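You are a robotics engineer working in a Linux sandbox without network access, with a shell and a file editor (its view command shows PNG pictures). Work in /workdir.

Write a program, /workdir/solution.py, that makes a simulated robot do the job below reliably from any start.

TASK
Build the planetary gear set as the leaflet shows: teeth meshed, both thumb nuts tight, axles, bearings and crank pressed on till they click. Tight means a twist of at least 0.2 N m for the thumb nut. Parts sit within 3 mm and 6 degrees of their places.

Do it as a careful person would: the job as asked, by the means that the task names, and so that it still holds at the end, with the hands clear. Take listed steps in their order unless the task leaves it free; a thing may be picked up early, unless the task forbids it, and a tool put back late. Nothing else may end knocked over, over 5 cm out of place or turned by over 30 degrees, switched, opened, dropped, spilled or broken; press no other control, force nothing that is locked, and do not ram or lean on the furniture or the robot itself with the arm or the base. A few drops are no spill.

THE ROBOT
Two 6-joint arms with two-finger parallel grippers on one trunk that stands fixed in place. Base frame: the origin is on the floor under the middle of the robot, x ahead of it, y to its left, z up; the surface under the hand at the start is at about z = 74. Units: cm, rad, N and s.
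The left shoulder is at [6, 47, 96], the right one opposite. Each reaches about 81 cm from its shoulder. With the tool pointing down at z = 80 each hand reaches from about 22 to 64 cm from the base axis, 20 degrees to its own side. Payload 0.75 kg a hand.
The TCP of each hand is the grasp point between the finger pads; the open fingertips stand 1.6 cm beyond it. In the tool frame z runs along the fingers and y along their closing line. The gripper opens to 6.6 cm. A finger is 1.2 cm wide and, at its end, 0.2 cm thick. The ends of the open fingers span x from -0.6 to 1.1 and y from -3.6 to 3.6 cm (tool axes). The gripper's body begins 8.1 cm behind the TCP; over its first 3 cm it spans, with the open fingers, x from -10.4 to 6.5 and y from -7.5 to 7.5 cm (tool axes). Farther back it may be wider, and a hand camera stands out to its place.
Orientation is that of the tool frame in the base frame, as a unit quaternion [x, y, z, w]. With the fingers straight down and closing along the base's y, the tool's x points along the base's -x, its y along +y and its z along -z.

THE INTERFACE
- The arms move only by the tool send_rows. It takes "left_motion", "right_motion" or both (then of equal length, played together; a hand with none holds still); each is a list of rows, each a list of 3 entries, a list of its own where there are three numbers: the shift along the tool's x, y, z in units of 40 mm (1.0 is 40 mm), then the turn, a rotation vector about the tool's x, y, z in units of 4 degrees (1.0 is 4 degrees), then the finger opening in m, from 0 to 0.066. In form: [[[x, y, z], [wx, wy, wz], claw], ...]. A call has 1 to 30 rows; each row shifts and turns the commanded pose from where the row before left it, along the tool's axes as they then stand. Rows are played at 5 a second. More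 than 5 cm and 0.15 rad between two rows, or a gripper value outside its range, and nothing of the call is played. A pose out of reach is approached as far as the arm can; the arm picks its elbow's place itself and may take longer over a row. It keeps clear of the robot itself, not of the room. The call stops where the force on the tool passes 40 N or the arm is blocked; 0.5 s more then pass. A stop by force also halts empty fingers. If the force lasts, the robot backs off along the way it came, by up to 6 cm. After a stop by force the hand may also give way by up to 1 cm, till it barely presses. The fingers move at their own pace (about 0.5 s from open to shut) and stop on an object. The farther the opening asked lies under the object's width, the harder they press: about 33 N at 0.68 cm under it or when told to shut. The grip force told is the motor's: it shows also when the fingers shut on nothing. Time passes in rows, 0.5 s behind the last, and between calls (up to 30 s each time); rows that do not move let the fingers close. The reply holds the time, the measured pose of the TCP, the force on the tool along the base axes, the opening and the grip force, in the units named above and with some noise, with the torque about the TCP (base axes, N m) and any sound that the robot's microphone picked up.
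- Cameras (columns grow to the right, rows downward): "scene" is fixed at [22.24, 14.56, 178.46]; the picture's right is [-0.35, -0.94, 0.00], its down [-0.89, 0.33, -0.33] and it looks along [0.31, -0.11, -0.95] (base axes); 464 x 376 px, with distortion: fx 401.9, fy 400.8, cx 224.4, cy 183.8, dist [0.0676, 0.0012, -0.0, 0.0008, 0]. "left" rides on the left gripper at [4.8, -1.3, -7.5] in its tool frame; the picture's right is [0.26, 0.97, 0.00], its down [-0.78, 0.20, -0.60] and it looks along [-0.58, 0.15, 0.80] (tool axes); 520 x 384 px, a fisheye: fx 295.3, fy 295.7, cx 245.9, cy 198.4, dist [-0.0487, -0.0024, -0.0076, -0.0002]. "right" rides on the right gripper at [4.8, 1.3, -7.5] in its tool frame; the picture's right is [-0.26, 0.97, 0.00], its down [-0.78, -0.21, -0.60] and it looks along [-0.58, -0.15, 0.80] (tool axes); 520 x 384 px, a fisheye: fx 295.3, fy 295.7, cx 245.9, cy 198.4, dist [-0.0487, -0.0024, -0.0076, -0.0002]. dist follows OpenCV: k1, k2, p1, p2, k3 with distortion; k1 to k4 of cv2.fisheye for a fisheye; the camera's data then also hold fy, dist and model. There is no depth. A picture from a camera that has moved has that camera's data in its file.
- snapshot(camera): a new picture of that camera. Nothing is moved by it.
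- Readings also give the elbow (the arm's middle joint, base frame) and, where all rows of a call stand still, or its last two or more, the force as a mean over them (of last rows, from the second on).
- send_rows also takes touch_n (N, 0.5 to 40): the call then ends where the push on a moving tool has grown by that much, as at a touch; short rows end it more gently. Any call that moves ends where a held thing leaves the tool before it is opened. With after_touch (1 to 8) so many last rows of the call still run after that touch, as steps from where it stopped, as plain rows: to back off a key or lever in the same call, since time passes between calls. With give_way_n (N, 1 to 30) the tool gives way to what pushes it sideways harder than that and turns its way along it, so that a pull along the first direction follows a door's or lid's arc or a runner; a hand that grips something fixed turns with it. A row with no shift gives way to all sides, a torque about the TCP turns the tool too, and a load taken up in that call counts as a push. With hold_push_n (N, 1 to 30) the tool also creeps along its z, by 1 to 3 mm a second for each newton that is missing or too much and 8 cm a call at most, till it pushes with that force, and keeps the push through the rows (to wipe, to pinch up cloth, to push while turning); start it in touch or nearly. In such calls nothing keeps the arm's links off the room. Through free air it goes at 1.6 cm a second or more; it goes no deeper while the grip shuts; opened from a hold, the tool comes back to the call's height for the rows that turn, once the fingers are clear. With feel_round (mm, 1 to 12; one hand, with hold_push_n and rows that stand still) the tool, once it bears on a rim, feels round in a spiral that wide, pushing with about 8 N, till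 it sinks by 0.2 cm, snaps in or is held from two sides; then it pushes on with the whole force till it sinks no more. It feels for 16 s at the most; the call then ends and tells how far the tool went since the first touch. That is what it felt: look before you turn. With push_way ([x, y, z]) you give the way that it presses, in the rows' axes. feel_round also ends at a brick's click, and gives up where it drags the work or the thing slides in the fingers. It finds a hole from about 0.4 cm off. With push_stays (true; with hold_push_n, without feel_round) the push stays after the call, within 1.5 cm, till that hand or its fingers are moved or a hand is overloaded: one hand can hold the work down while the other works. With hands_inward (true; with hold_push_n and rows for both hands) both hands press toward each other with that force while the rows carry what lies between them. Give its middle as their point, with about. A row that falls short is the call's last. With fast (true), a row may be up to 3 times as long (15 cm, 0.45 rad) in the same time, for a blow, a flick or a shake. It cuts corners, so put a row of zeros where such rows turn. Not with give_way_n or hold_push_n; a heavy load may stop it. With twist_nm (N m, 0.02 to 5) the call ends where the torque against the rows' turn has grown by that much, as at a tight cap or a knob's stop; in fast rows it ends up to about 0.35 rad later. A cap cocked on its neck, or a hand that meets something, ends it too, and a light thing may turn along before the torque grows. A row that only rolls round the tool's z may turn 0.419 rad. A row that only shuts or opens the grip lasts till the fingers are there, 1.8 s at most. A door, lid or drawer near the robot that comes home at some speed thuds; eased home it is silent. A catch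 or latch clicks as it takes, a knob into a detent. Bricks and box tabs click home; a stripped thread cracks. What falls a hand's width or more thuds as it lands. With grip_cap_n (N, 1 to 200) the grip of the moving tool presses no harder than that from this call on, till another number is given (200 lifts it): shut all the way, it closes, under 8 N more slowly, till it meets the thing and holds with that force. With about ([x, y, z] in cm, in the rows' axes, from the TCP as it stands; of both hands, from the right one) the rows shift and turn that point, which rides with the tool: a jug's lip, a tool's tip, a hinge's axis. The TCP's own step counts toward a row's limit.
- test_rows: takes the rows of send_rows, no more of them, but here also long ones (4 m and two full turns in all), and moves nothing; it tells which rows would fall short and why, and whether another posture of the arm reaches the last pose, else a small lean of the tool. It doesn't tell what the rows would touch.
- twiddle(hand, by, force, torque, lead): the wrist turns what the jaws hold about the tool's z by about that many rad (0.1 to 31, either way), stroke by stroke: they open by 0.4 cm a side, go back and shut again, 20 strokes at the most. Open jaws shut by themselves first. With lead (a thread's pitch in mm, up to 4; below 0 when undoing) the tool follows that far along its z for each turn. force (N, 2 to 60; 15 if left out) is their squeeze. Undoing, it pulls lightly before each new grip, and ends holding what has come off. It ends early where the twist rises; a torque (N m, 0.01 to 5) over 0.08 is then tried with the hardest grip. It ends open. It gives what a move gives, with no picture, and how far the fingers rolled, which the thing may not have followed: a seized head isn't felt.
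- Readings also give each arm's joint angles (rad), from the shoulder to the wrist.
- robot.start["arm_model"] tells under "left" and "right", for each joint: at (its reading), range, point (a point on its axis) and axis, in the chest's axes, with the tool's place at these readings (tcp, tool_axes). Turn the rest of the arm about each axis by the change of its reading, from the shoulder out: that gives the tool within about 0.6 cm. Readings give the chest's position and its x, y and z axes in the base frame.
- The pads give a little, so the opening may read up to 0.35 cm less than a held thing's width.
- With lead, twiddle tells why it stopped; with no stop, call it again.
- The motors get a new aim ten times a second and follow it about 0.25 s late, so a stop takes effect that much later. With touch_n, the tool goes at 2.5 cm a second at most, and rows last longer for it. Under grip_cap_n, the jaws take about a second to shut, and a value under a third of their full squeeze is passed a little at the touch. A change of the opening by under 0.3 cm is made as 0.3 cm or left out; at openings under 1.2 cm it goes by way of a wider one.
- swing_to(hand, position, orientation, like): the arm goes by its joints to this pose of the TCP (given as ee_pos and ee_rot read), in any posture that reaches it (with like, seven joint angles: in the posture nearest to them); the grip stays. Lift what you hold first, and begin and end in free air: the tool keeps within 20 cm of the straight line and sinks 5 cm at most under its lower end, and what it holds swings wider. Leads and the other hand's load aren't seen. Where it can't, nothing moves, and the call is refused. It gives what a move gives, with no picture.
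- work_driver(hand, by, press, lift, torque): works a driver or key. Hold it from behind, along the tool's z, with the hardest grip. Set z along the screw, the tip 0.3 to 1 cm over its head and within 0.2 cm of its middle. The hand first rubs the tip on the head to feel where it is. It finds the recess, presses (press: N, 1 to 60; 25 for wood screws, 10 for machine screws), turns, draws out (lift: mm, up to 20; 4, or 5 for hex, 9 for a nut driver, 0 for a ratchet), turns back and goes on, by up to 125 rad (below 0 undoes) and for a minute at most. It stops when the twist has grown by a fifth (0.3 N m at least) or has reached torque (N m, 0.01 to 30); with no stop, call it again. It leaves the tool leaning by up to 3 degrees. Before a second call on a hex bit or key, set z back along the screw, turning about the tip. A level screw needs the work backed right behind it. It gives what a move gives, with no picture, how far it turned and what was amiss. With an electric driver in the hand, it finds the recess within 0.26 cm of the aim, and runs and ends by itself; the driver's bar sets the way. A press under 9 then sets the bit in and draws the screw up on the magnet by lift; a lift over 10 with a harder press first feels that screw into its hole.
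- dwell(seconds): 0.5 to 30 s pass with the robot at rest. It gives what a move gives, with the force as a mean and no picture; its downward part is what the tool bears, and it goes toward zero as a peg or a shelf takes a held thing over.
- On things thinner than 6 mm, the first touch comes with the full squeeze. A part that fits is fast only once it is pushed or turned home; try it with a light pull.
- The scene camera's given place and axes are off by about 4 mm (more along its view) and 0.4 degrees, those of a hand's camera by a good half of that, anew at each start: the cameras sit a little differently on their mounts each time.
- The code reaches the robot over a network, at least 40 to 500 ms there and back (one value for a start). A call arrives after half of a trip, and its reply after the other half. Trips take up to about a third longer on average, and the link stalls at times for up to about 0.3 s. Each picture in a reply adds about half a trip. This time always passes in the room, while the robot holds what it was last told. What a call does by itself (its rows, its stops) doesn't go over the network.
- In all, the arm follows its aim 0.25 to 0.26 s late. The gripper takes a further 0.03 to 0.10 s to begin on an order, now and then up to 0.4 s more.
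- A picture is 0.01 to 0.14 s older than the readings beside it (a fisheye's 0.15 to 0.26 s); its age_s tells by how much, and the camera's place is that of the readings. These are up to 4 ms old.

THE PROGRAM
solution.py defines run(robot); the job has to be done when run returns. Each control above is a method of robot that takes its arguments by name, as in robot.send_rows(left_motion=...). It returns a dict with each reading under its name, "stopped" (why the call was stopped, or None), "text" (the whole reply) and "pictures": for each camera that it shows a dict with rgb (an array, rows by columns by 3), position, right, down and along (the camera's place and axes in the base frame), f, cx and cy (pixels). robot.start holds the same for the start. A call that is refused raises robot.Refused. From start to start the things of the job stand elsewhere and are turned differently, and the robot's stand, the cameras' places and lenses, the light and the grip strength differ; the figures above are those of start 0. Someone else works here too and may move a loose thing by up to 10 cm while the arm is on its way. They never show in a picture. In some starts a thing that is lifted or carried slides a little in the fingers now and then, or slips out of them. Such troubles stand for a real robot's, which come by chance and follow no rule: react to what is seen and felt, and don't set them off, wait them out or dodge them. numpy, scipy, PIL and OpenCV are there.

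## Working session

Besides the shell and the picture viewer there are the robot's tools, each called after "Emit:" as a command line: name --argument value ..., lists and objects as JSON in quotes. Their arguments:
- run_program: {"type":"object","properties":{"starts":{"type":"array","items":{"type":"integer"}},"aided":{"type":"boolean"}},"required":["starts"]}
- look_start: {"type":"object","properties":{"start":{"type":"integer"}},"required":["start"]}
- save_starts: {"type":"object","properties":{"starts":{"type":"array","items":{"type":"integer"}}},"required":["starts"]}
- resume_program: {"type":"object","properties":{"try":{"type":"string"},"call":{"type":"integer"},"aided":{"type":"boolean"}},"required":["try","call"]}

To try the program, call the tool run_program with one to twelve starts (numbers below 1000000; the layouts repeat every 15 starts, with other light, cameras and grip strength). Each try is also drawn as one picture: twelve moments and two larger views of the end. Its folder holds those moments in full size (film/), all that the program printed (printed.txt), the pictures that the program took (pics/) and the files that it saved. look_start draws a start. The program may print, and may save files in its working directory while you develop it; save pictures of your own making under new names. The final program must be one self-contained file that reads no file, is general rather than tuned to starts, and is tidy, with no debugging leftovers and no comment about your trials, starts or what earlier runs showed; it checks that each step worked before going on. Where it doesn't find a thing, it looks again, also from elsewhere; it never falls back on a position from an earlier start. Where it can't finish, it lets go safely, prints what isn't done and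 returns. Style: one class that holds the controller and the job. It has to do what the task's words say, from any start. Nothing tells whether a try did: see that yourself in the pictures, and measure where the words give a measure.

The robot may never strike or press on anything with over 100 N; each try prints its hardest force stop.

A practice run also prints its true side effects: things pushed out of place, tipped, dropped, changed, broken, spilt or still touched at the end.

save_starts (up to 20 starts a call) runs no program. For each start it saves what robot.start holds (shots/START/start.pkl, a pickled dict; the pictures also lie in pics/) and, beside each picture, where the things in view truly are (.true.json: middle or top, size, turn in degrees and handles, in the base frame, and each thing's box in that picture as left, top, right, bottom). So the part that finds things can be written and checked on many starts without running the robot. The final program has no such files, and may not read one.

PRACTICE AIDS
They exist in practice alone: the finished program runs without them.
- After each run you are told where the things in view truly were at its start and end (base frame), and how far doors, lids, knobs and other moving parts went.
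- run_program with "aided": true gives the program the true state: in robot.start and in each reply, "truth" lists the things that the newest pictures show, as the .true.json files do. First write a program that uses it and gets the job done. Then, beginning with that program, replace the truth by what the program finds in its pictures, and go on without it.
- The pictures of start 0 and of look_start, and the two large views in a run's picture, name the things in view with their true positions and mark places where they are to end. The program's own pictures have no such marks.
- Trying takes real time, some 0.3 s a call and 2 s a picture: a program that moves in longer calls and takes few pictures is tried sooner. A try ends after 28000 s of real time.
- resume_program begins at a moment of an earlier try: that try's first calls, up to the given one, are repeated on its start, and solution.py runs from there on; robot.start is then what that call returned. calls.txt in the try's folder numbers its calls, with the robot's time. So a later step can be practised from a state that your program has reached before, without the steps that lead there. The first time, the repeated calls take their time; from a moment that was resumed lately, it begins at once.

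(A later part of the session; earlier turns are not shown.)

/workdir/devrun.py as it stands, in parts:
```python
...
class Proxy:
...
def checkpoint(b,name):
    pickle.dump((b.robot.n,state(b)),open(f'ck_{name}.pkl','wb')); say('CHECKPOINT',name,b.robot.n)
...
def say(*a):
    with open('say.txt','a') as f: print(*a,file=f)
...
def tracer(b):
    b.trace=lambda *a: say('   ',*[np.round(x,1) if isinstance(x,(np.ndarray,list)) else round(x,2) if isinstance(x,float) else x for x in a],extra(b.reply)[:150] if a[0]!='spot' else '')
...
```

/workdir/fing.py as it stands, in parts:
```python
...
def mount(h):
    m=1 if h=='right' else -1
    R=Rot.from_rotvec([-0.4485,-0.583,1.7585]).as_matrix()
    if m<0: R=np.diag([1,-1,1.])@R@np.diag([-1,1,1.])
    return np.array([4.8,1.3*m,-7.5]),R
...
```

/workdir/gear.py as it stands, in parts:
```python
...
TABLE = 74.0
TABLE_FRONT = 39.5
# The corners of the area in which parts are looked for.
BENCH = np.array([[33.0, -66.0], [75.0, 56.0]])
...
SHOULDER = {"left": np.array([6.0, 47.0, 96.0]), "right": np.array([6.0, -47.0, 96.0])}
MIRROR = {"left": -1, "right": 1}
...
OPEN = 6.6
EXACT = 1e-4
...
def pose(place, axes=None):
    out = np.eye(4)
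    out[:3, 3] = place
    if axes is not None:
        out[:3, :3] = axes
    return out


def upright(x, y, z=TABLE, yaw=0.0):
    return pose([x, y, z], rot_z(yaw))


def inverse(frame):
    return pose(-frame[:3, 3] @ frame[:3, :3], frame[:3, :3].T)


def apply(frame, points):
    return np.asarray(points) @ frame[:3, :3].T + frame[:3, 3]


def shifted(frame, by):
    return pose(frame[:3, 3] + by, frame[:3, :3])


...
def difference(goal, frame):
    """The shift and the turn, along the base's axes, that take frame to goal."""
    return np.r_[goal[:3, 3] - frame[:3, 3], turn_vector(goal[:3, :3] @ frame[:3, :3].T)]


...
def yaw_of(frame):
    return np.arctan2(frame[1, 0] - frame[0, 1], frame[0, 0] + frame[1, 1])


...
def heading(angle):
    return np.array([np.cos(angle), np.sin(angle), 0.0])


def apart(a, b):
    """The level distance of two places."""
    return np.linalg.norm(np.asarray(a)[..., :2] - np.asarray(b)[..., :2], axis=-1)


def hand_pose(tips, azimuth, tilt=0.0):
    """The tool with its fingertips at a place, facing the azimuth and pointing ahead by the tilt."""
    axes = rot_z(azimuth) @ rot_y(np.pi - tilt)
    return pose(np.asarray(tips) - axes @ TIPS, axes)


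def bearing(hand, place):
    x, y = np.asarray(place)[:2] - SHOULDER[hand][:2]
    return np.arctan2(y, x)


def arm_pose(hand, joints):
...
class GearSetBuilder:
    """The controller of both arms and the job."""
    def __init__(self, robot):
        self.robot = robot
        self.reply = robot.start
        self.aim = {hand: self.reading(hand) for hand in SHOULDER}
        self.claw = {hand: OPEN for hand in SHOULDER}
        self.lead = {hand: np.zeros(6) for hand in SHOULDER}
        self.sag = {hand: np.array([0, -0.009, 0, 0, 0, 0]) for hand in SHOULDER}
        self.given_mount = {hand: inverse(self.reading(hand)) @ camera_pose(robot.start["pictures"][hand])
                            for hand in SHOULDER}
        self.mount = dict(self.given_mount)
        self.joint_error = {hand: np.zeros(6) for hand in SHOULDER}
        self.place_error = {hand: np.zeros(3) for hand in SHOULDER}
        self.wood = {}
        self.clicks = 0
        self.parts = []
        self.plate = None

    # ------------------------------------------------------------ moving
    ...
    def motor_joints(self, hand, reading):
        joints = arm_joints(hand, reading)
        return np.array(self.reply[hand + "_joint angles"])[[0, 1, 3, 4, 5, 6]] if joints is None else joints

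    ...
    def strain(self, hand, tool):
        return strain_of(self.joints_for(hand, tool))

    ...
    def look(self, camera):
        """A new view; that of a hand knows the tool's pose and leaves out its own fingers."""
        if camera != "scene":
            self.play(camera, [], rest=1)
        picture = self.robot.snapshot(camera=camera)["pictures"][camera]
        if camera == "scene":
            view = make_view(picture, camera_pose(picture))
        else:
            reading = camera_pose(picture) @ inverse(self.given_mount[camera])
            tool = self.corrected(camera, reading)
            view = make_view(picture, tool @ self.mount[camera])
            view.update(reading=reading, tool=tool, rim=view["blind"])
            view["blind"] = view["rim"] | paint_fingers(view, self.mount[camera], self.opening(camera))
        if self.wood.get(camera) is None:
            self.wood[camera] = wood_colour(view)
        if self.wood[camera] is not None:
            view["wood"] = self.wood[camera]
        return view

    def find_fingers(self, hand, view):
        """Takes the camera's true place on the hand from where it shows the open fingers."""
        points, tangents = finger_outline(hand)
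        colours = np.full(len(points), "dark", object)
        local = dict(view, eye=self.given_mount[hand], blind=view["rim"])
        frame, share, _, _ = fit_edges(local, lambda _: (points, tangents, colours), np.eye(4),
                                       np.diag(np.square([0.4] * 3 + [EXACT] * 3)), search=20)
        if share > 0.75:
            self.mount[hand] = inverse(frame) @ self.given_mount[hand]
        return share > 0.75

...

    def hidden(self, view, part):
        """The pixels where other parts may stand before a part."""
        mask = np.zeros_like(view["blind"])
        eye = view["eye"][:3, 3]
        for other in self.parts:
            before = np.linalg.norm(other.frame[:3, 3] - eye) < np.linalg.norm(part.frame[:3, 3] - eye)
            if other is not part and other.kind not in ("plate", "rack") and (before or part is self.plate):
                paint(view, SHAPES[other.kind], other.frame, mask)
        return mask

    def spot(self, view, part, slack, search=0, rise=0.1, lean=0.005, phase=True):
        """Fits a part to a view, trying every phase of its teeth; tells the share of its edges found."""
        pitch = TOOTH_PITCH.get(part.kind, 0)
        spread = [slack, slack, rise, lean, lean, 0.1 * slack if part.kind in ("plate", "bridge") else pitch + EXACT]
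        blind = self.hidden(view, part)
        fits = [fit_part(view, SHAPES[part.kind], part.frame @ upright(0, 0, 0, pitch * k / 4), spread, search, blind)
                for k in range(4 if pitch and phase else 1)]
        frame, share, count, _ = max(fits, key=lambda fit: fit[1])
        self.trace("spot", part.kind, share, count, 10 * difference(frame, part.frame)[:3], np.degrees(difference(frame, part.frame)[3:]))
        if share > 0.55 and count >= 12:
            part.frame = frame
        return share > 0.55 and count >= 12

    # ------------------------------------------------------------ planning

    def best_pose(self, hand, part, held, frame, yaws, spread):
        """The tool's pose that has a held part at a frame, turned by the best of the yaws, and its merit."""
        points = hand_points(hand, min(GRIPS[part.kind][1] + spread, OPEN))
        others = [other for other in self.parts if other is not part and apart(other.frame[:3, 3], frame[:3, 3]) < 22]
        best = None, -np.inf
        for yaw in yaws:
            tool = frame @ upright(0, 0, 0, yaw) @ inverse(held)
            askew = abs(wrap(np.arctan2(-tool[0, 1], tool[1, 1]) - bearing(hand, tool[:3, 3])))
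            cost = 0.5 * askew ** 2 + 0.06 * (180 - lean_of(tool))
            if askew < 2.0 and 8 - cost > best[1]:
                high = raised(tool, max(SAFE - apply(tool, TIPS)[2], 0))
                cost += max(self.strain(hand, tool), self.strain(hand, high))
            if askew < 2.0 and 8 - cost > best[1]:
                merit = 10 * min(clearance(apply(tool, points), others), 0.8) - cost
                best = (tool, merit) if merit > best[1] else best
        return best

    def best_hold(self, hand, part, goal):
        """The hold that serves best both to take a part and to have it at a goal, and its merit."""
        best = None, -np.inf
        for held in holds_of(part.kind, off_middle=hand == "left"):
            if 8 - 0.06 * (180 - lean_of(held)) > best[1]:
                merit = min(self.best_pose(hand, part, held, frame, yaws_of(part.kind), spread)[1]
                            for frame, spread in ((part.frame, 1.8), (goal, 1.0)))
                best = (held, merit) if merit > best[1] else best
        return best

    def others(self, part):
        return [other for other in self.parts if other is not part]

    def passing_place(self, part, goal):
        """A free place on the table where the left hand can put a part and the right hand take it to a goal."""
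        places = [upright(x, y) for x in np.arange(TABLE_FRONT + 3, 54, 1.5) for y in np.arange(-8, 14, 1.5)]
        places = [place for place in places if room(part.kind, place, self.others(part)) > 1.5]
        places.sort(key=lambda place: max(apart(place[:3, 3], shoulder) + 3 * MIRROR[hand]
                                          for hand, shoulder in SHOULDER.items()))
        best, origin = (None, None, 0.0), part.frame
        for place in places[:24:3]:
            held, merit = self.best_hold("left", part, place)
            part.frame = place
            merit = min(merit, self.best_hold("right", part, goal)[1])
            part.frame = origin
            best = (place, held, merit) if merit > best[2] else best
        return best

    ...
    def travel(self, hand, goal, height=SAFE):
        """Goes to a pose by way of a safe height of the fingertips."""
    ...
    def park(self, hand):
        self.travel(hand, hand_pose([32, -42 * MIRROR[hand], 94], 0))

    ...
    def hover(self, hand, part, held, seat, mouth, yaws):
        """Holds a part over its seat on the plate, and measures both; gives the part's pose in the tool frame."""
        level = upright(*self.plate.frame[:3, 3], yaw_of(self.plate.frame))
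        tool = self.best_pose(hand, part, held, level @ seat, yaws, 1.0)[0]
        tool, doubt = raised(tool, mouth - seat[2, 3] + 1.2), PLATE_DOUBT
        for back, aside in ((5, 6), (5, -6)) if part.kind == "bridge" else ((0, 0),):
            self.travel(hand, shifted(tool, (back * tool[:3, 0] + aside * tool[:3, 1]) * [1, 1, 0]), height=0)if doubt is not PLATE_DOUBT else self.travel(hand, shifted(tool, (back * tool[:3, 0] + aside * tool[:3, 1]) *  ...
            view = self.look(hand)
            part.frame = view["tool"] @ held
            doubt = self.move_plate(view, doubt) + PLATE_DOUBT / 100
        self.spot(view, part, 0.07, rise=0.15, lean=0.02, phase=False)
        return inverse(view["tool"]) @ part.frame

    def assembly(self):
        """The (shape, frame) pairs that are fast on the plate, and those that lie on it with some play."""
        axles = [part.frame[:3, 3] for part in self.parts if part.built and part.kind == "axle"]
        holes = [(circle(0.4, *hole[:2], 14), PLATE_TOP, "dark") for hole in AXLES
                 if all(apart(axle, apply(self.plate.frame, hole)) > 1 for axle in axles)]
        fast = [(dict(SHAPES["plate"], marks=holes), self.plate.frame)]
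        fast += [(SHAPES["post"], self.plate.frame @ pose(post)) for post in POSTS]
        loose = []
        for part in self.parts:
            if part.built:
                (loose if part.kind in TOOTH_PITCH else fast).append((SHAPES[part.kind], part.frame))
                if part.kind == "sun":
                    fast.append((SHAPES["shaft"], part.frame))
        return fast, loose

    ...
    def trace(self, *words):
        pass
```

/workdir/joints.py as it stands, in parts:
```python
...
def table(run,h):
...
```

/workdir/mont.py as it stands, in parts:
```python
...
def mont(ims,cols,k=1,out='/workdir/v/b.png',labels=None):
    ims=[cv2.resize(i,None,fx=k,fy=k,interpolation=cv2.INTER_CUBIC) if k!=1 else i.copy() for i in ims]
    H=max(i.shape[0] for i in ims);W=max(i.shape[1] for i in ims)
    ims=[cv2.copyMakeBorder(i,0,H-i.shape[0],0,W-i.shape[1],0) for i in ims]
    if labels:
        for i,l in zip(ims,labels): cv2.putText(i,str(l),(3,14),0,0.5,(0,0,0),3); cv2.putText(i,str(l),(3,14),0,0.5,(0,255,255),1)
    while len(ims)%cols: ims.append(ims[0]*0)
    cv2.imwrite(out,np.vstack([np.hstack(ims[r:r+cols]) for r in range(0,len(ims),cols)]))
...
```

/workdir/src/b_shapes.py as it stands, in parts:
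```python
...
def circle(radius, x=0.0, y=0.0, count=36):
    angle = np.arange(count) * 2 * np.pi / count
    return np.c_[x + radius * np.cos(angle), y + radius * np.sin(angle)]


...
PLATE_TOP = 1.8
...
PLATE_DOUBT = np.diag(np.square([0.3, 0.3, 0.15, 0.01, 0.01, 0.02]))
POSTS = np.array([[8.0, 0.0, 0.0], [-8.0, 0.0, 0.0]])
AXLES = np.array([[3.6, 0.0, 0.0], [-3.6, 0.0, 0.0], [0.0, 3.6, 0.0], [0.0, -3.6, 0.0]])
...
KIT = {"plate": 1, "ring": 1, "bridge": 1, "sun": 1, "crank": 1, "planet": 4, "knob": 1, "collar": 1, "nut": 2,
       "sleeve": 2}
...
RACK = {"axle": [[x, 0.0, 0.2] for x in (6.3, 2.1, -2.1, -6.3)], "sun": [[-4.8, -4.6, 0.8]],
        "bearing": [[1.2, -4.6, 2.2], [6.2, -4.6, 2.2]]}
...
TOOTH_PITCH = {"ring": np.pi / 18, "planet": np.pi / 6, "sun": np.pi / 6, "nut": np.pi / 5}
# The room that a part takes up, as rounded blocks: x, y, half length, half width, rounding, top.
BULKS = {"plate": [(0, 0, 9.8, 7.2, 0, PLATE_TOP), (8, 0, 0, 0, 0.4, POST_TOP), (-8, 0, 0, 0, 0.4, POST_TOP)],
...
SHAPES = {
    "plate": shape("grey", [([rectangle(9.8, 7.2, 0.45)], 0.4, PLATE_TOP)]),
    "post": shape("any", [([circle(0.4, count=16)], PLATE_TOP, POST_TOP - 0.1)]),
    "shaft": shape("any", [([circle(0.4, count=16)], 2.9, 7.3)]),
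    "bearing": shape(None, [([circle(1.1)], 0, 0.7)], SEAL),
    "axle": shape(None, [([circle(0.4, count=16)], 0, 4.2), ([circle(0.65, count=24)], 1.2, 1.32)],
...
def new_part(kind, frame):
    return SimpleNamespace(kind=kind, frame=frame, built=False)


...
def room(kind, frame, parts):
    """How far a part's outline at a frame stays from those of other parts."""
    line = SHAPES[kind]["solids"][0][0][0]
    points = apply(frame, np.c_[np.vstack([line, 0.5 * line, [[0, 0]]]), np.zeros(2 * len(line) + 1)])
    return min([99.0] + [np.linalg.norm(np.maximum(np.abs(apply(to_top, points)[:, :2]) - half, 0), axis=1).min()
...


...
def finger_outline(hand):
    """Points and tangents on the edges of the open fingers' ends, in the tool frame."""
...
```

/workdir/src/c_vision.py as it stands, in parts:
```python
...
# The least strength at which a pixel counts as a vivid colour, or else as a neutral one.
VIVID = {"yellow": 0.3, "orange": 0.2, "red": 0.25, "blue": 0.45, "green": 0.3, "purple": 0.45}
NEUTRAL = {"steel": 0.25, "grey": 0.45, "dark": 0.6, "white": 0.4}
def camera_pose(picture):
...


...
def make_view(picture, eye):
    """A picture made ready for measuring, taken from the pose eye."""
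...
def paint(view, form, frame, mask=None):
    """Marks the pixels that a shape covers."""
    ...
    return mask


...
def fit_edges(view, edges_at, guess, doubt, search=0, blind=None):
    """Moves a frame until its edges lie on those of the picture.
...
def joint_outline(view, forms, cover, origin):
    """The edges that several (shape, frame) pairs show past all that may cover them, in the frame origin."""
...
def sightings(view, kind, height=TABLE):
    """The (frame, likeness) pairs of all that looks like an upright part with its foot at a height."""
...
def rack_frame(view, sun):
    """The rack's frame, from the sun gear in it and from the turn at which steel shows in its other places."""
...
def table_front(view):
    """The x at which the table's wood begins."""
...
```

```bash
cd /workdir
cat > build.py <<'E'
"""gear.py: with traces (dev); final.py: without."""
import glob,re
s=''.join(open(f).read() for f in sorted(glob.glob('/workdir/src/*.py')))
open('/workdir/gear.py','w').write(s+'\n\nGearSetBuilder.trace = lambda self, *words: None\n')
open('/workdir/final.py','w').write(''.join(l for l in s.splitlines(True) if not l.strip().startswith(('self.trace(','self.debug'))))
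E
python3 - <<'E'
import re
s=open('/workdir/src/d_control.py').read()
s=s.replace('''        self.parts = []
        self.plate = None
''','''        self.scene_error = np.zeros(3)
        self.front = BENCH[0, 0]
        self.parts = []
        self.plate = None
        self.load_of = dict.fromkeys(SHOULDER)
''')
s=s.replace("view = make_view(picture, camera_pose(picture))","view = make_view(picture, shifted(camera_pose(picture), self.scene_error))")
a=s.index('    def find_fingers'); b=s.index('    def hidden')
s=s[:a]+'''    def outlook(self, hand, place, height, turned=0.0, tilt=0, back=0.0):
        """The most upright pose within reach, with the fingertips at a height, whose camera faces a place."""
        azimuth = bearing(hand, place) + turned
        tools = [hand_pose(np.r_[place[:2], height] - heading(azimuth) * ((height - place[2]) * np.tan(lean + 0.35) + back),
                           azimuth, lean) for lean in np.radians(np.arange(tilt, 52, 3))]
        return min(tools, key=lambda tool: max(self.strain(hand, tool), 0.8))

'''+s[b:]
s=s.replace('''        return share > 0.55 and count >= 12''','''        return share > 0.55 and count >= 12

    def assembly(self):
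        """The (shape, frame) pairs that are fast on the plate, and those that lie on it with some play."""
        axles = [part.frame[:3, 3] for part in self.parts if part.built and part.kind == "axle"]
        holes = [(circle(0.4, *hole[:2], 14), PLATE_TOP, "dark") for hole in AXLES
                 if all(apart(axle, apply(self.plate.frame, hole)) > 1 for axle in axles)]
        fast = [(dict(SHAPES["plate"], marks=holes), self.plate.frame)]
        fast += [(SHAPES["post"], self.plate.frame @ pose(post)) for post in POSTS]
        loose = []
        for part in self.parts:
            if part.built:
                (loose if part.kind in PLAYING else fast).append((SHAPES[part.kind], part.frame))
                if part.kind == "sun":
                    fast.append((SHAPES["shaft"], part.frame))
        return fast, loose

    def put_plate(self, frame):
        """Notes a new frame of the plate, and with it of all that is built on it."""
        change = frame @ inverse(self.plate.frame)
        for part in self.parts:
            if part.built or part is self.plate:
                part.frame = change @ part.frame

    def spot_plate(self, view, doubt=PLATE_DOUBT, search=8):
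        """Fits the plate and what is fast on it to a view; gives the doubt that is left, or None."""
        blind = np.zeros_like(view["blind"])
        for part in self.parts:
            if part is not self.plate and part.kind != "rack" and not part.built:
                paint(view, SHAPES[part.kind], part.frame, blind)
        edges = joint_outline(view, *self.assembly(), self.plate.frame)
        frame, share, count, left = fit_edges(view, lambda _: edges, self.plate.frame, doubt, search, blind)
        self.trace("spot", "plate", share, count, 10 * difference(frame, self.plate.frame)[:3], np.degrees(difference(frame, self.plate.frame)[3:]), 10 * np.sqrt(np.diag(left))[:3])
        self.debug = edges, blind, left
        if share < 0.5 or count < 25:
            return None
        self.put_plate(frame)
        return left

    # ------------------------------------------------------------ setting up

    def find_fingers(self, hand):
        """Takes the camera's true place on the hand from where it shows the open fingers against the table."""
        points, tangents = finger_outline(hand)
        colours = np.full(len(points), "dark", object)
        for x, y in ((46, 50), (42, 35), (50, 42), (42, 20)):
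            self.travel(hand, hand_pose([x, -y * MIRROR[hand], 92], 0))
            view = self.look(hand)
            view.update(eye=self.given_mount[hand], blind=view["rim"])
            frame, share, _, _ = fit_edges(view, lambda _: (points, tangents, colours), np.eye(4),
                                           np.diag(np.square([0.4] * 3 + [EXACT] * 3)), search=20)
            self.trace("spot", "fingers", share, 10 * frame[:3, 3])
            if share > 0.75:
                self.mount[hand] = inverse(frame) @ self.given_mount[hand]
                return
        raise RuntimeError(f"the {hand} camera doesn't show its own fingers")

    def fit_joints(self, sights):
        """Fits the errors of the joints' readings to sights (hand, reading, plate in the tool frame, weights)."""
        def misses(x):
            errors = dict(zip(SHOULDER, x[3:].reshape(2, 9)))
            out = [error / [.02, .02, .02, .06, .04, .08, .3, .3, .4] for error in errors.values()]
            for hand, reading, seen, weights in sights:
                tool = shifted(arm_pose(hand, self.motor_joints(hand, reading) + errors[hand][:6]), errors[hand][6:])
                out.append(weights @ difference(tool @ seen, upright(x[0], x[1], TABLE, x[2])))
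            return np.concatenate(out)

        start = np.r_[self.plate.frame[:2, 3], yaw_of(self.plate.frame), np.zeros(18)]
        fit = least_squares(misses, start, loss="soft_l1", f_scale=2)
        for hand, error in zip(SHOULDER, fit.x[3:].reshape(2, 9)):
            self.joint_error[hand], self.place_error[hand] = error[:6], error[6:]
        self.plate.frame = upright(fit.x[0], fit.x[1], TABLE, fit.x[2])
        self.trace("joints", np.sqrt(np.mean(fit.fun[18:] ** 2)), 1000 * fit.x[3:9], 10 * fit.x[9:12], 1000 * fit.x[12:18], 10 * fit.x[18:])

    def calibrate(self):
        """Learns the arms' errors from views of the plate in various postures."""
        wide = np.diag(np.square([1.5, 1.5, 1.5, 0.08, 0.08, 0.1]))
        play = np.diag(np.square([0.07] * 3 + [0.004] * 3))
        stands = [(92, 0, 0, 0), (88, 0.5, 0, 2), (88, -0.5, 0, 2), (87, 0, 25, -3), (87, 0, 0, 6),
                  (96, 0.25, 10, 0), (96, -0.25, 10, 0), (90, 0, 15, 3)]
        sights = []
        for hand in SHOULDER:
            count = 0
            for stand in stands:
                self.travel(hand, self.outlook(hand, self.plate.frame[:3, 3], *stand))
                view = self.look(hand)
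                left = self.spot_plate(view, wide, 20 if count > 1 else 48)
                if left is not None:
                    weights = np.linalg.inv(np.linalg.cholesky(left + play))
                    sights.append((hand, view["reading"], inverse(view["tool"]) @ self.plate.frame, weights))
                    self.fit_joints(sights)
                    count += 1
                if count == 5:
                    break
            self.park(hand)
            if count < 3:
                raise RuntimeError(f"the {hand} camera doesn't show the base plate well")

    def loose(self, kind):
        return [part for part in self.parts if part.kind == kind and not part.built]

    def others(self, part):
        return [other for other in self.parts if other is not part]

    def sighted(self, view, kind):
        """The frames at which a view shows loose parts of a kind; a hand's view must show their edges too."""
        taken = [part for part in self.parts if (part.kind != kind or part.built) and not part.lost
                 and not (kind == "sun" and part.kind in ("rack", "axle", "bearing"))]
        for frame, likeness in sightings(view, kind, TABLE + (RACK[kind][0][2] if kind in RACK else 0)):
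            sure = likeness > 0.45
            if likeness > 0.3 and "tool" in view:
                trial = new_part(kind, frame)
                sure = self.spot(view, trial, 0.5, 5, share=0.7)
                frame = upright(*trial.frame[:2, 3], frame[2, 3], yaw_of(trial.frame))
            if sure and frame[0, 3] > self.front and room(kind, frame, taken) > -0.6:
                yield frame

    def take_stock(self, view):
        """Brings the places of the loose parts up to date with a view."""
        for kind, count in KIT.items():
            missing = count - sum(part.kind == kind for part in self.parts)
            parts = [part for part in self.loose(kind) if part.lost or ("tool" in view and part is not self.plate)]
            if not (missing or parts) or ("tool" not in view and SHAPES[kind]["radius"] < 1.8):
                continue
            frames = list(self.sighted(view, kind))
            frames.sort(key=lambda frame: min([99] + [apart(frame[:3, 3], part.frame[:3, 3]) for part in self.loose(kind)]))
            for frame in frames:
                near = [part for part in self.loose(kind) if apart(part.frame[:3, 3], frame[:3, 3]) < 2.5]
                if not near and missing:
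                    self.parts.append(new_part(kind, frame))
                    missing -= 1
                    continue
                gone = [part for part in parts if part.lost or count == 1]
                fitting = [part for part in parts if any(part is one for one in near or gone)]
                if fitting:
                    part = min(fitting, key=lambda part: apart(part.frame[:3, 3], frame[:3, 3]))
                    self.trace("stock", kind, 10 * (frame[:2, 3] - part.frame[:2, 3]))
                    part.frame, part.lost = frame, False
                    parts = [other for other in parts if other is not part]
        self.plate = next(iter(self.loose("plate")), None)

    def stock_views(self, hands):
        """Takes stock from one outlook after another, and yields after each."""
        for hand in hands:
            self.claw[hand] = OPEN
            for x, y in ((48, 20), (48, 42), (62, 32), (44, 4), (62, 12), (60, 52)):
                self.travel(hand, self.outlook(hand, np.array([x, -y * MIRROR[hand], TABLE]), 95))
                self.take_stock(self.look(hand))
                yield
            self.park(hand)

    def set_up(self):
        """Finds all parts and learns the errors of the arms and the cameras."""
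        for hand in SHOULDER:
            self.find_fingers(hand)
            self.park(hand)
        scene = self.look("scene")
        self.take_stock(scene)
        if self.plate is None or not self.loose("sun"):
            raise RuntimeError("the base plate or the rack is not to be seen")
        rack = rack_frame(scene, self.loose("sun")[0].frame)
        self.parts.append(new_part("rack", rack))
        self.parts += [new_part(kind, rack @ pose(place)) for kind in ("axle", "bearing") for place in RACK[kind]]
        before = self.plate.frame[:3, 3]
        self.calibrate()
        self.scene_error = self.plate.frame[:3, 3] - before
        self.front = table_front(scene) + self.scene_error[0]
        for part in self.others(self.plate):
            part.frame = shifted(part.frame, self.scene_error)
        for _ in self.stock_views(SHOULDER):
            pass
''')
s=s.replace("def spot(self, view, part, slack, search=0, rise=0.1, lean=0.005, phase=True):","def spot(self, view, part, slack, search=0, rise=0.1, lean=0.005, phase=True, share=0.55):")
s=s.replace('''        frame, share, count, _ = max(fits, key=lambda fit: fit[1])
        self.trace("spot", part.kind, share, count,''','''        frame, found, count, _ = max(fits, key=lambda fit: fit[1])
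        self.trace("spot", part.kind, found, count,''')
s=s.replace('''        if share > 0.55 and count >= 12:
            part.frame = frame
        return share > 0.55 and count >= 12''','''        if found > share and count >= 12:
            part.frame = frame
        return found > share and count >= 12''')
s=s.replace('''            if other is not part and other.kind not in ("plate", "rack") and (before or part is self.plate):''','''            same = other.kind == part.kind and apart(other.frame[:3, 3], part.frame[:3, 3]) < 2.5
            if before and not same and not other.lost and other.kind not in ("plate", "rack"):''')
open('/workdir/src/d_control.py','w').write(s)
s=open('/workdir/src/e_hand.py').read()
s=s[:s.index('\n    def assembly')]
s=s.replace('''    def others(self, part):
        return [other for other in self.parts if other is not part]

''','')
s=s.replace('TABLE_FRONT + 3','self.front + 3').replace('move_plate','spot_plate')
s=s.replace("hand_pose([32, -42 * MIRROR[hand], 94], 0)","hand_pose([32, -46 * MIRROR[hand], 94], 0)")
open('/workdir/src/e_hand.py','w').write(s)
s=open('/workdir/src/b_shapes.py').read()
s=s.replace("built=False)","built=False, lost=False)")
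s=s.replace('''# The room that a part takes up''','''# The parts that keep some play on the plate, so that they can't tell where it is.
PLAYING = ("ring", "planet", "sun", "nut", "knob")
# The room that a part takes up''')
open('/workdir/src/b_shapes.py','w').write(s)
s=open('/workdir/src/a_head.py').read()
s=s.replace("TABLE_FRONT = 39.5\n","")
open('/workdir/src/a_head.py','w').write(s)
s=open('/workdir/src/c_vision.py').read()
s=s.replace('''"blue": 0.45, "green": 0.3, "purple": 0.45}''','''"blue": 0.45, "green": 0.3, "purple": 0.42}''')
open('/workdir/src/c_vision.py','w').write(s)
E
python3 build.py; cat > solution.py <<'E'
import sys; sys.path.insert(0,'/workdir')
from gear import *
from devrun import *
def run(robot):
    b=GearSetBuilder(Proxy(robot)); tracer(b)
    b.set_up(); b.look('scene'); checkpoint(b,'setup')
    say('front',b.front,b.scene_error)
    for p in b.parts: say(p.kind,p.frame[:2,3],round(np.degrees(yaw_of(p.frame))))
E
```

```text
(no output)
```

Emit:
run_program --starts '[0,9]'

```text
start 0: the program ran to its end; ended at 152 s after 81 calls; force stops 0; side effects: none; picture: runs/032_start0/film.png
truly, at the start (base frame, cm): gear set base middle [58.7, -8.9, 77.9], turned -60.0 degrees; planet gear middle [44.9, 14.8, 75.3], turned -82.0 degrees; planet gear middle [43.2, 23.9, 75.3], turned -72.0 degrees; planet gear middle [60.1, 24.6, 75.3], turned -102.0 degrees; planet gear middle [54.9, 37.5, 75.3], turned -48.0 degrees; ring gear middle [56.4, 13.2, 74.7], turned -96.0 degrees; sun gear middle [64.1, -28.7, 78.5], turned -84.0 degrees; bridge bar middle [67.9, 15.6, 74.5], turned -85.0 degrees; spacer sleeve middle [54.2, -23.7, 75.7], turned -95.0 degrees; spacer sleeve middle [57.1, -32.4, 75.7],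 turned -118.0 degrees; shaft collar middle [52.6, -39.9, 74.5], turned -119.0 degrees; planet axle middle [68.5, -26.7, 76.3], turned -84.0 degrees; planet axle middle [68.9, -30.9, 76.3], turned -84.0 degrees; planet axle middle [69.3, -35.1, 76.3], turned -84.0 degrees; planet axle middle [69.8, -39.2, 76.3], turned -84.0 degrees; ball bearing middle [64.7, -34.6, 76.5], turned -84.0 degrees
truly, at the end (base frame, cm): gear set base middle [58.7, -8.9, 77.9], turned -60.0 degrees; planet gear middle [44.9, 14.8, 75.3], turned -82.0 degrees; planet gear middle [43.2, 23.9, 75.3], turned -72.0 degrees; planet gear middle [60.1, 24.6, 75.3], turned -102.0 degrees; planet gear middle [54.9, 37.5, 75.3], turned -48.0 degrees; ring gear middle [56.4, 13.2, 74.7], turned -96.0 degrees; sun gear middle [64.1, -28.7, 78.5], turned -84.0 degrees; bridge bar middle [67.9, 15.6, 74.5], turned -85.0 degrees; spacer sleeve middle [54.2, -23.7, 75.7], turned -95.0 degrees; spacer sleeve middle [57.1, -32.4, 75.7], turned -118.0 degrees; shaft collar middle [52.6, -39.9, 74.5], turned -119.0 degrees; planet axle middle [68.5, -26.7, 76.3], turned -84.0 degrees; planet axle middle [68.9, -30.9, 76.3], turned -84.0 degrees; planet axle middle [69.3, -35.1, 76.3], turned -84.0 degrees; planet axle middle [69.8, -39.2, 76.3], turned -84.0 degrees; ball bearing middle [64.7, -34.6, 76.5], turned -84.0 degrees

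start 9: the program crashed; ended at 17 s after 9 calls; force stops 0; side effects: none; picture: runs/032_start9/film.png
truly, at the start (base frame, cm): gear set base middle [60.4, -7.6, 77.9], turned -70.0 degrees; planet gear middle [44.4, 25.5, 75.3], turned -69.0 degrees; planet gear middle [46.7, 33.3, 75.3], turned -91.0 degrees; planet gear middle [56.0, 26.3, 75.3], turned -81.0 degrees; planet gear middle [63.5, 37.9, 75.3], turned -96.0 degrees; ring gear middle [51.3, 14.1, 74.7], turned -90.0 degrees; sun gear middle [63.5, -32.7, 78.5], turned -73.0 degrees; bridge bar middle [70.5, 18.9, 74.5], turned -105.0 degrees; spacer sleeve middle [54.7, -24.7, 75.7], turned -94.0 degrees; spacer sleeve middle [58.7, -24.3, 75.7], turned -74.0 degrees; shaft collar middle [55.7, -41.6, 74.5], turned -55.0 degrees; planet axle middle [67.5, -30.0, 76.3], turned -73.0 degrees; planet axle middle [68.7, -34.0, 76.3], turned -73.0 degrees; planet axle middle [69.9, -38.0, 76.3], turned -73.0 degrees; planet axle middle [71.1, -42.0, 76.3], turned -73.0 degrees; ball bearing middle [65.3, -38.5, 76.5], turned -73.0 degrees
truly, at the end (base frame, cm): gear set base middle [60.4, -7.6, 77.9], turned -70.0 degrees; planet gear middle [44.4, 25.5, 75.3], turned -69.0 degrees; planet gear middle [46.7, 33.3, 75.3], turned -91.0 degrees; planet gear middle [56.0, 26.3, 75.3], turned -81.0 degrees; planet gear middle [63.5, 37.9, 75.3], turned -96.0 degrees; ring gear middle [51.3, 14.1, 74.7], turned -90.0 degrees; sun gear middle [63.5, -32.7, 78.5], turned -73.0 degrees; bridge bar middle [70.5, 18.9, 74.5], turned -105.0 degrees; spacer sleeve middle [54.7, -24.7, 75.7], turned -94.0 degrees; spacer sleeve middle [58.7, -24.3, 75.7], turned -74.0 degrees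; shaft collar middle [55.7, -41.6, 74.5], turned -55.0 degrees; planet axle middle [67.5, -30.0, 76.3], turned -73.0 degrees; planet axle middle [68.7, -34.0, 76.3], turned -73.0 degrees; planet axle middle [69.9, -38.0, 76.3], turned -73.0 degrees; planet axle middle [71.1, -42.0, 76.3], turned -73.0 degrees; ball bearing middle [65.3, -38.5, 76.5], turned -73.0 degrees
Traceback (most recent call last):
  File "solution.py", line 6, in run
    b.set_up(); b.look('scene'); checkpoint(b,'setup')
    ~~~~~~~~^^
  File "/workdir/gear.py", line 1069, in set_up
    raise RuntimeError("the base plate or the rack is not to be seen")
RuntimeError: the base plate or the rack is not to be seen
```

```bash
cd /workdir; ls runs | tail -2; cat runs/032_start0/say.txt | cut -c1-150 | grep -v "spot [^pf]\|spot planet" | tail -70
```

```text
032_start0
032_start9
    stock planet [-1.9  1.5] 
    stock planet [-2.1  2.3] 
    stock planet [-2.5  3.4] 
    stock ring [-1.1  2.1] 
    stock planet [1.3 0.6] 
    stock planet [-0.8  1.9] 
    stock planet [ 2.4 -0.3] 
    stock ring [ 2.3 -2.4] 
    stock sun [-1.1  0.7] 
    stock planet [ 1.1 -3.1] 
    stock planet [ 1.1 -3.9] 
    stock planet [ 3.  -3.2] 
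    stock ring [-0.6  1.4] 
    stock planet [ 1.6 -1.6] 
    stock planet [-2.6  4.4] 
    stock planet [-4.1  4.7] 
    stock sun [ 1.2 -2.8] 
    stock crank [ 1.  -1.2] 
    stock crank [-0.8 -3.3] 
    stock knob [-0.2 -1.3] 
    stock collar [-0.7 -1.6] 
    stock nut [-0.3 -2.4] 
    stock nut [-0.4 -2.5] 
    stock sun [ 1.2 -1.9] 
    stock crank [1.5 1.2] 
    stock collar [0.5 0.2] 
    stock sleeve [-0.1  0.1] 
    stock sleeve [-0.6 -1.1] 
    stock ring [0.6 1. ] 
    stock sun [-1.5  3.9] 
    stock planet [-0.1 -1.1] 
    stock planet [ 3.6 -3.1] 
    stock planet [ 4.7 -4.3] 
    stock nut [0.2 3.5] 
    stock nut [-0.3  4.4] 
    stock sleeve [0.6 1.1] 
    stock sleeve [1. 1.] 
    stock ring [-0.2 -1. ] 
    stock sun [ 1.7 -1.5] 
    stock planet [ 0.8 -0.4] 
    stock collar [0.7 1.1] 
    stock sleeve [-0.1 -0.4] 
    stock sleeve [-0.4 -0.5] 
    stock crank [-0.3 -1.6] 
    stock collar [-1.4 -1.8] 
    stock sleeve [-0.9 -1.6] 
CHECKPOINT setup 81
front 38.7044237735018 [-0.3 -0.2  0. ]
plate [58.67 -9.14] -60
ring [56.5  13.01] -71
bridge [68.06 15.17] -85
sun [ 63.8  -28.82] -130
crank [ 48.04 -46.24] -107
planet [55.19 37.3 ] -75
planet [60.24 24.43] -133
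planet [45.01 14.51] -103
planet [43.41 23.64] -70
rack [ 68.65 -33.04] -85
axle [ 69.2  -39.32] -85
axle [ 68.83 -35.14] -85
axle [ 68.47 -30.95] -85
axle [ 68.1  -26.77] -85
bearing [ 64.17 -34.64] -85
bearing [ 64.61 -39.62] -85
knob [ 44.11 -38.82] -163
collar [ 52.37 -40.23] -108
nut [ 41.93 -33.48] -62
nut [ 47.07 -24.62] -29
sleeve [ 54.15 -23.84] -46
sleeve [ 56.87 -32.78] -170
```

```bash
cd /workdir && grep -h "joints\|spot plate\|fingers" runs/032_start0/say.txt | cut -c1-150; python3 - <<'E'
from mont import *
mont([cv2.imread(sorted(glob.glob(f'/workdir/runs/032_start{n}/pics/*scene.png'))[1]) for n in (0,9)],2,1.3)
E
```

```text
    spot fingers 1.0 [ 0.2 -0.2  0.4] 
    spot fingers 0.95 [ 0.5 -0.1 -0.7] 
    spot plate 0.75 274 [ 0.7  4.2 -0.5] [-0.3  0.6  1.2] [0.5 0.4 0.8] 
    joints 0.01 [  0.    0.3  -0.2 -10.4  -3.3  -5.4] [-0.   0.  -0.1] [-0.  0.  0.  0.  0. -0.] [ 0.  0. -0.] 
    spot plate 0.74 260 [-2.4 -0.5  3.2] [-0.5 -0.1 -0.1] [0.6 0.2 0.5] 
    joints 0.35 [  0.1   0.4  -1.2   4.7  -4.  -54.5] [-0.  -0.  -1.1] [ 0. -0.  0. -0.  0. -0.] [0. 0. 0.] 
    spot plate 0.81 286 [ 0.1 -0.6 -1.3] [-0.2  0.1 -0.3] [0.2 0.7 0.7] 
    joints 0.44 [  0.   -1.7   4.2   6.5  -7.5 -61.5] [ 0.   0.  -0.1] [ 0. -0.  0. -0. -0. -0.] [-0.  0.  0.] 
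    spot plate 0.76 268 [ 0.3 -0.2  0.4] [ 0.1 -0.  -0. ] [0.3 0.3 0.5] 
    joints 0.41 [  0.   -0.1   2.3   6.5  -7.3 -60.6] [-0.  -0.   0.1] [ 0. -0. -0. -0.  0.  0.] [ 0. -0.  0.] 
    spot plate 0.77 274 [-0.1 -0.  -0. ] [0. 0. 0.] [0.5 0.4 0.6] 
    joints 0.37 [  0.   -0.1   2.2   6.5  -7.3 -60.4] [-0. -0.  0.] [ 0.  0. -0. -0.  0. -0.] [ 0.  0. -0.] 
    spot plate 0.87 237 [ 8.3 -0.1  1.1] [-0.1 -1.5 -4.3] [0.3 0.1 0.6] 
    joints 0.34 [  1.1  -0.9   3.4   6.6  -7.5 -61.1] [-0.3  0.5 -0.1] [-10.8  -1.1   1.7  17.8  17.7 -82.5] [ 0.3 -0.5  0.3] 
    spot plate 0.93 297 [ 1.   0.8 -0.1] [-0.1 -0.  -0.2] [0.2 0.2 0.4] 
    joints 0.36 [ -0.6  -0.6   2.9   6.4  -7.4 -60.2] [-0.3  0.2 -0. ] [-12.8  -1.    4.5  19.1  13.4 -88.9] [ 0.3 -0.2  1.2] 
    spot plate 0.82 247 [-0.7 -0.6 -0.9] [0.3 0.3 0.1] [0.2 0.1 0.4] 
    joints 0.42 [ -1.3   0.2   1.8   6.1  -7.2 -58.5] [-0.3 -0.5  0.1] [-13.2  -1.    2.3  16.1  14.9 -91. ] [0.3 0.5 0.9] 
    spot plate 0.84 232 [ 0.3 -0.3 -0.1] [ 0.  -0.1 -0.1] [0.3 0.2 0.3] 
    joints 0.4 [ -1.   -0.    2.1   6.2  -7.3 -59.1] [-0.3 -0.3  0.1] [-12.1  -0.5   2.5  15.5  14.8 -89. ] [0.3 0.3 1.3] 
    spot plate 0.84 215 [-0.7 -0.2  1.1] [0.  0.2 0.1] [0.3 0.1 0.4] 
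    joints 0.43 [ -0.9  -0.    2.1   6.2  -7.3 -59.2] [-0.2 -0.3  0. ] [-11.8  -0.2   2.1  15.1  14.7 -88.3] [0.2 0.3 1.1] 
```

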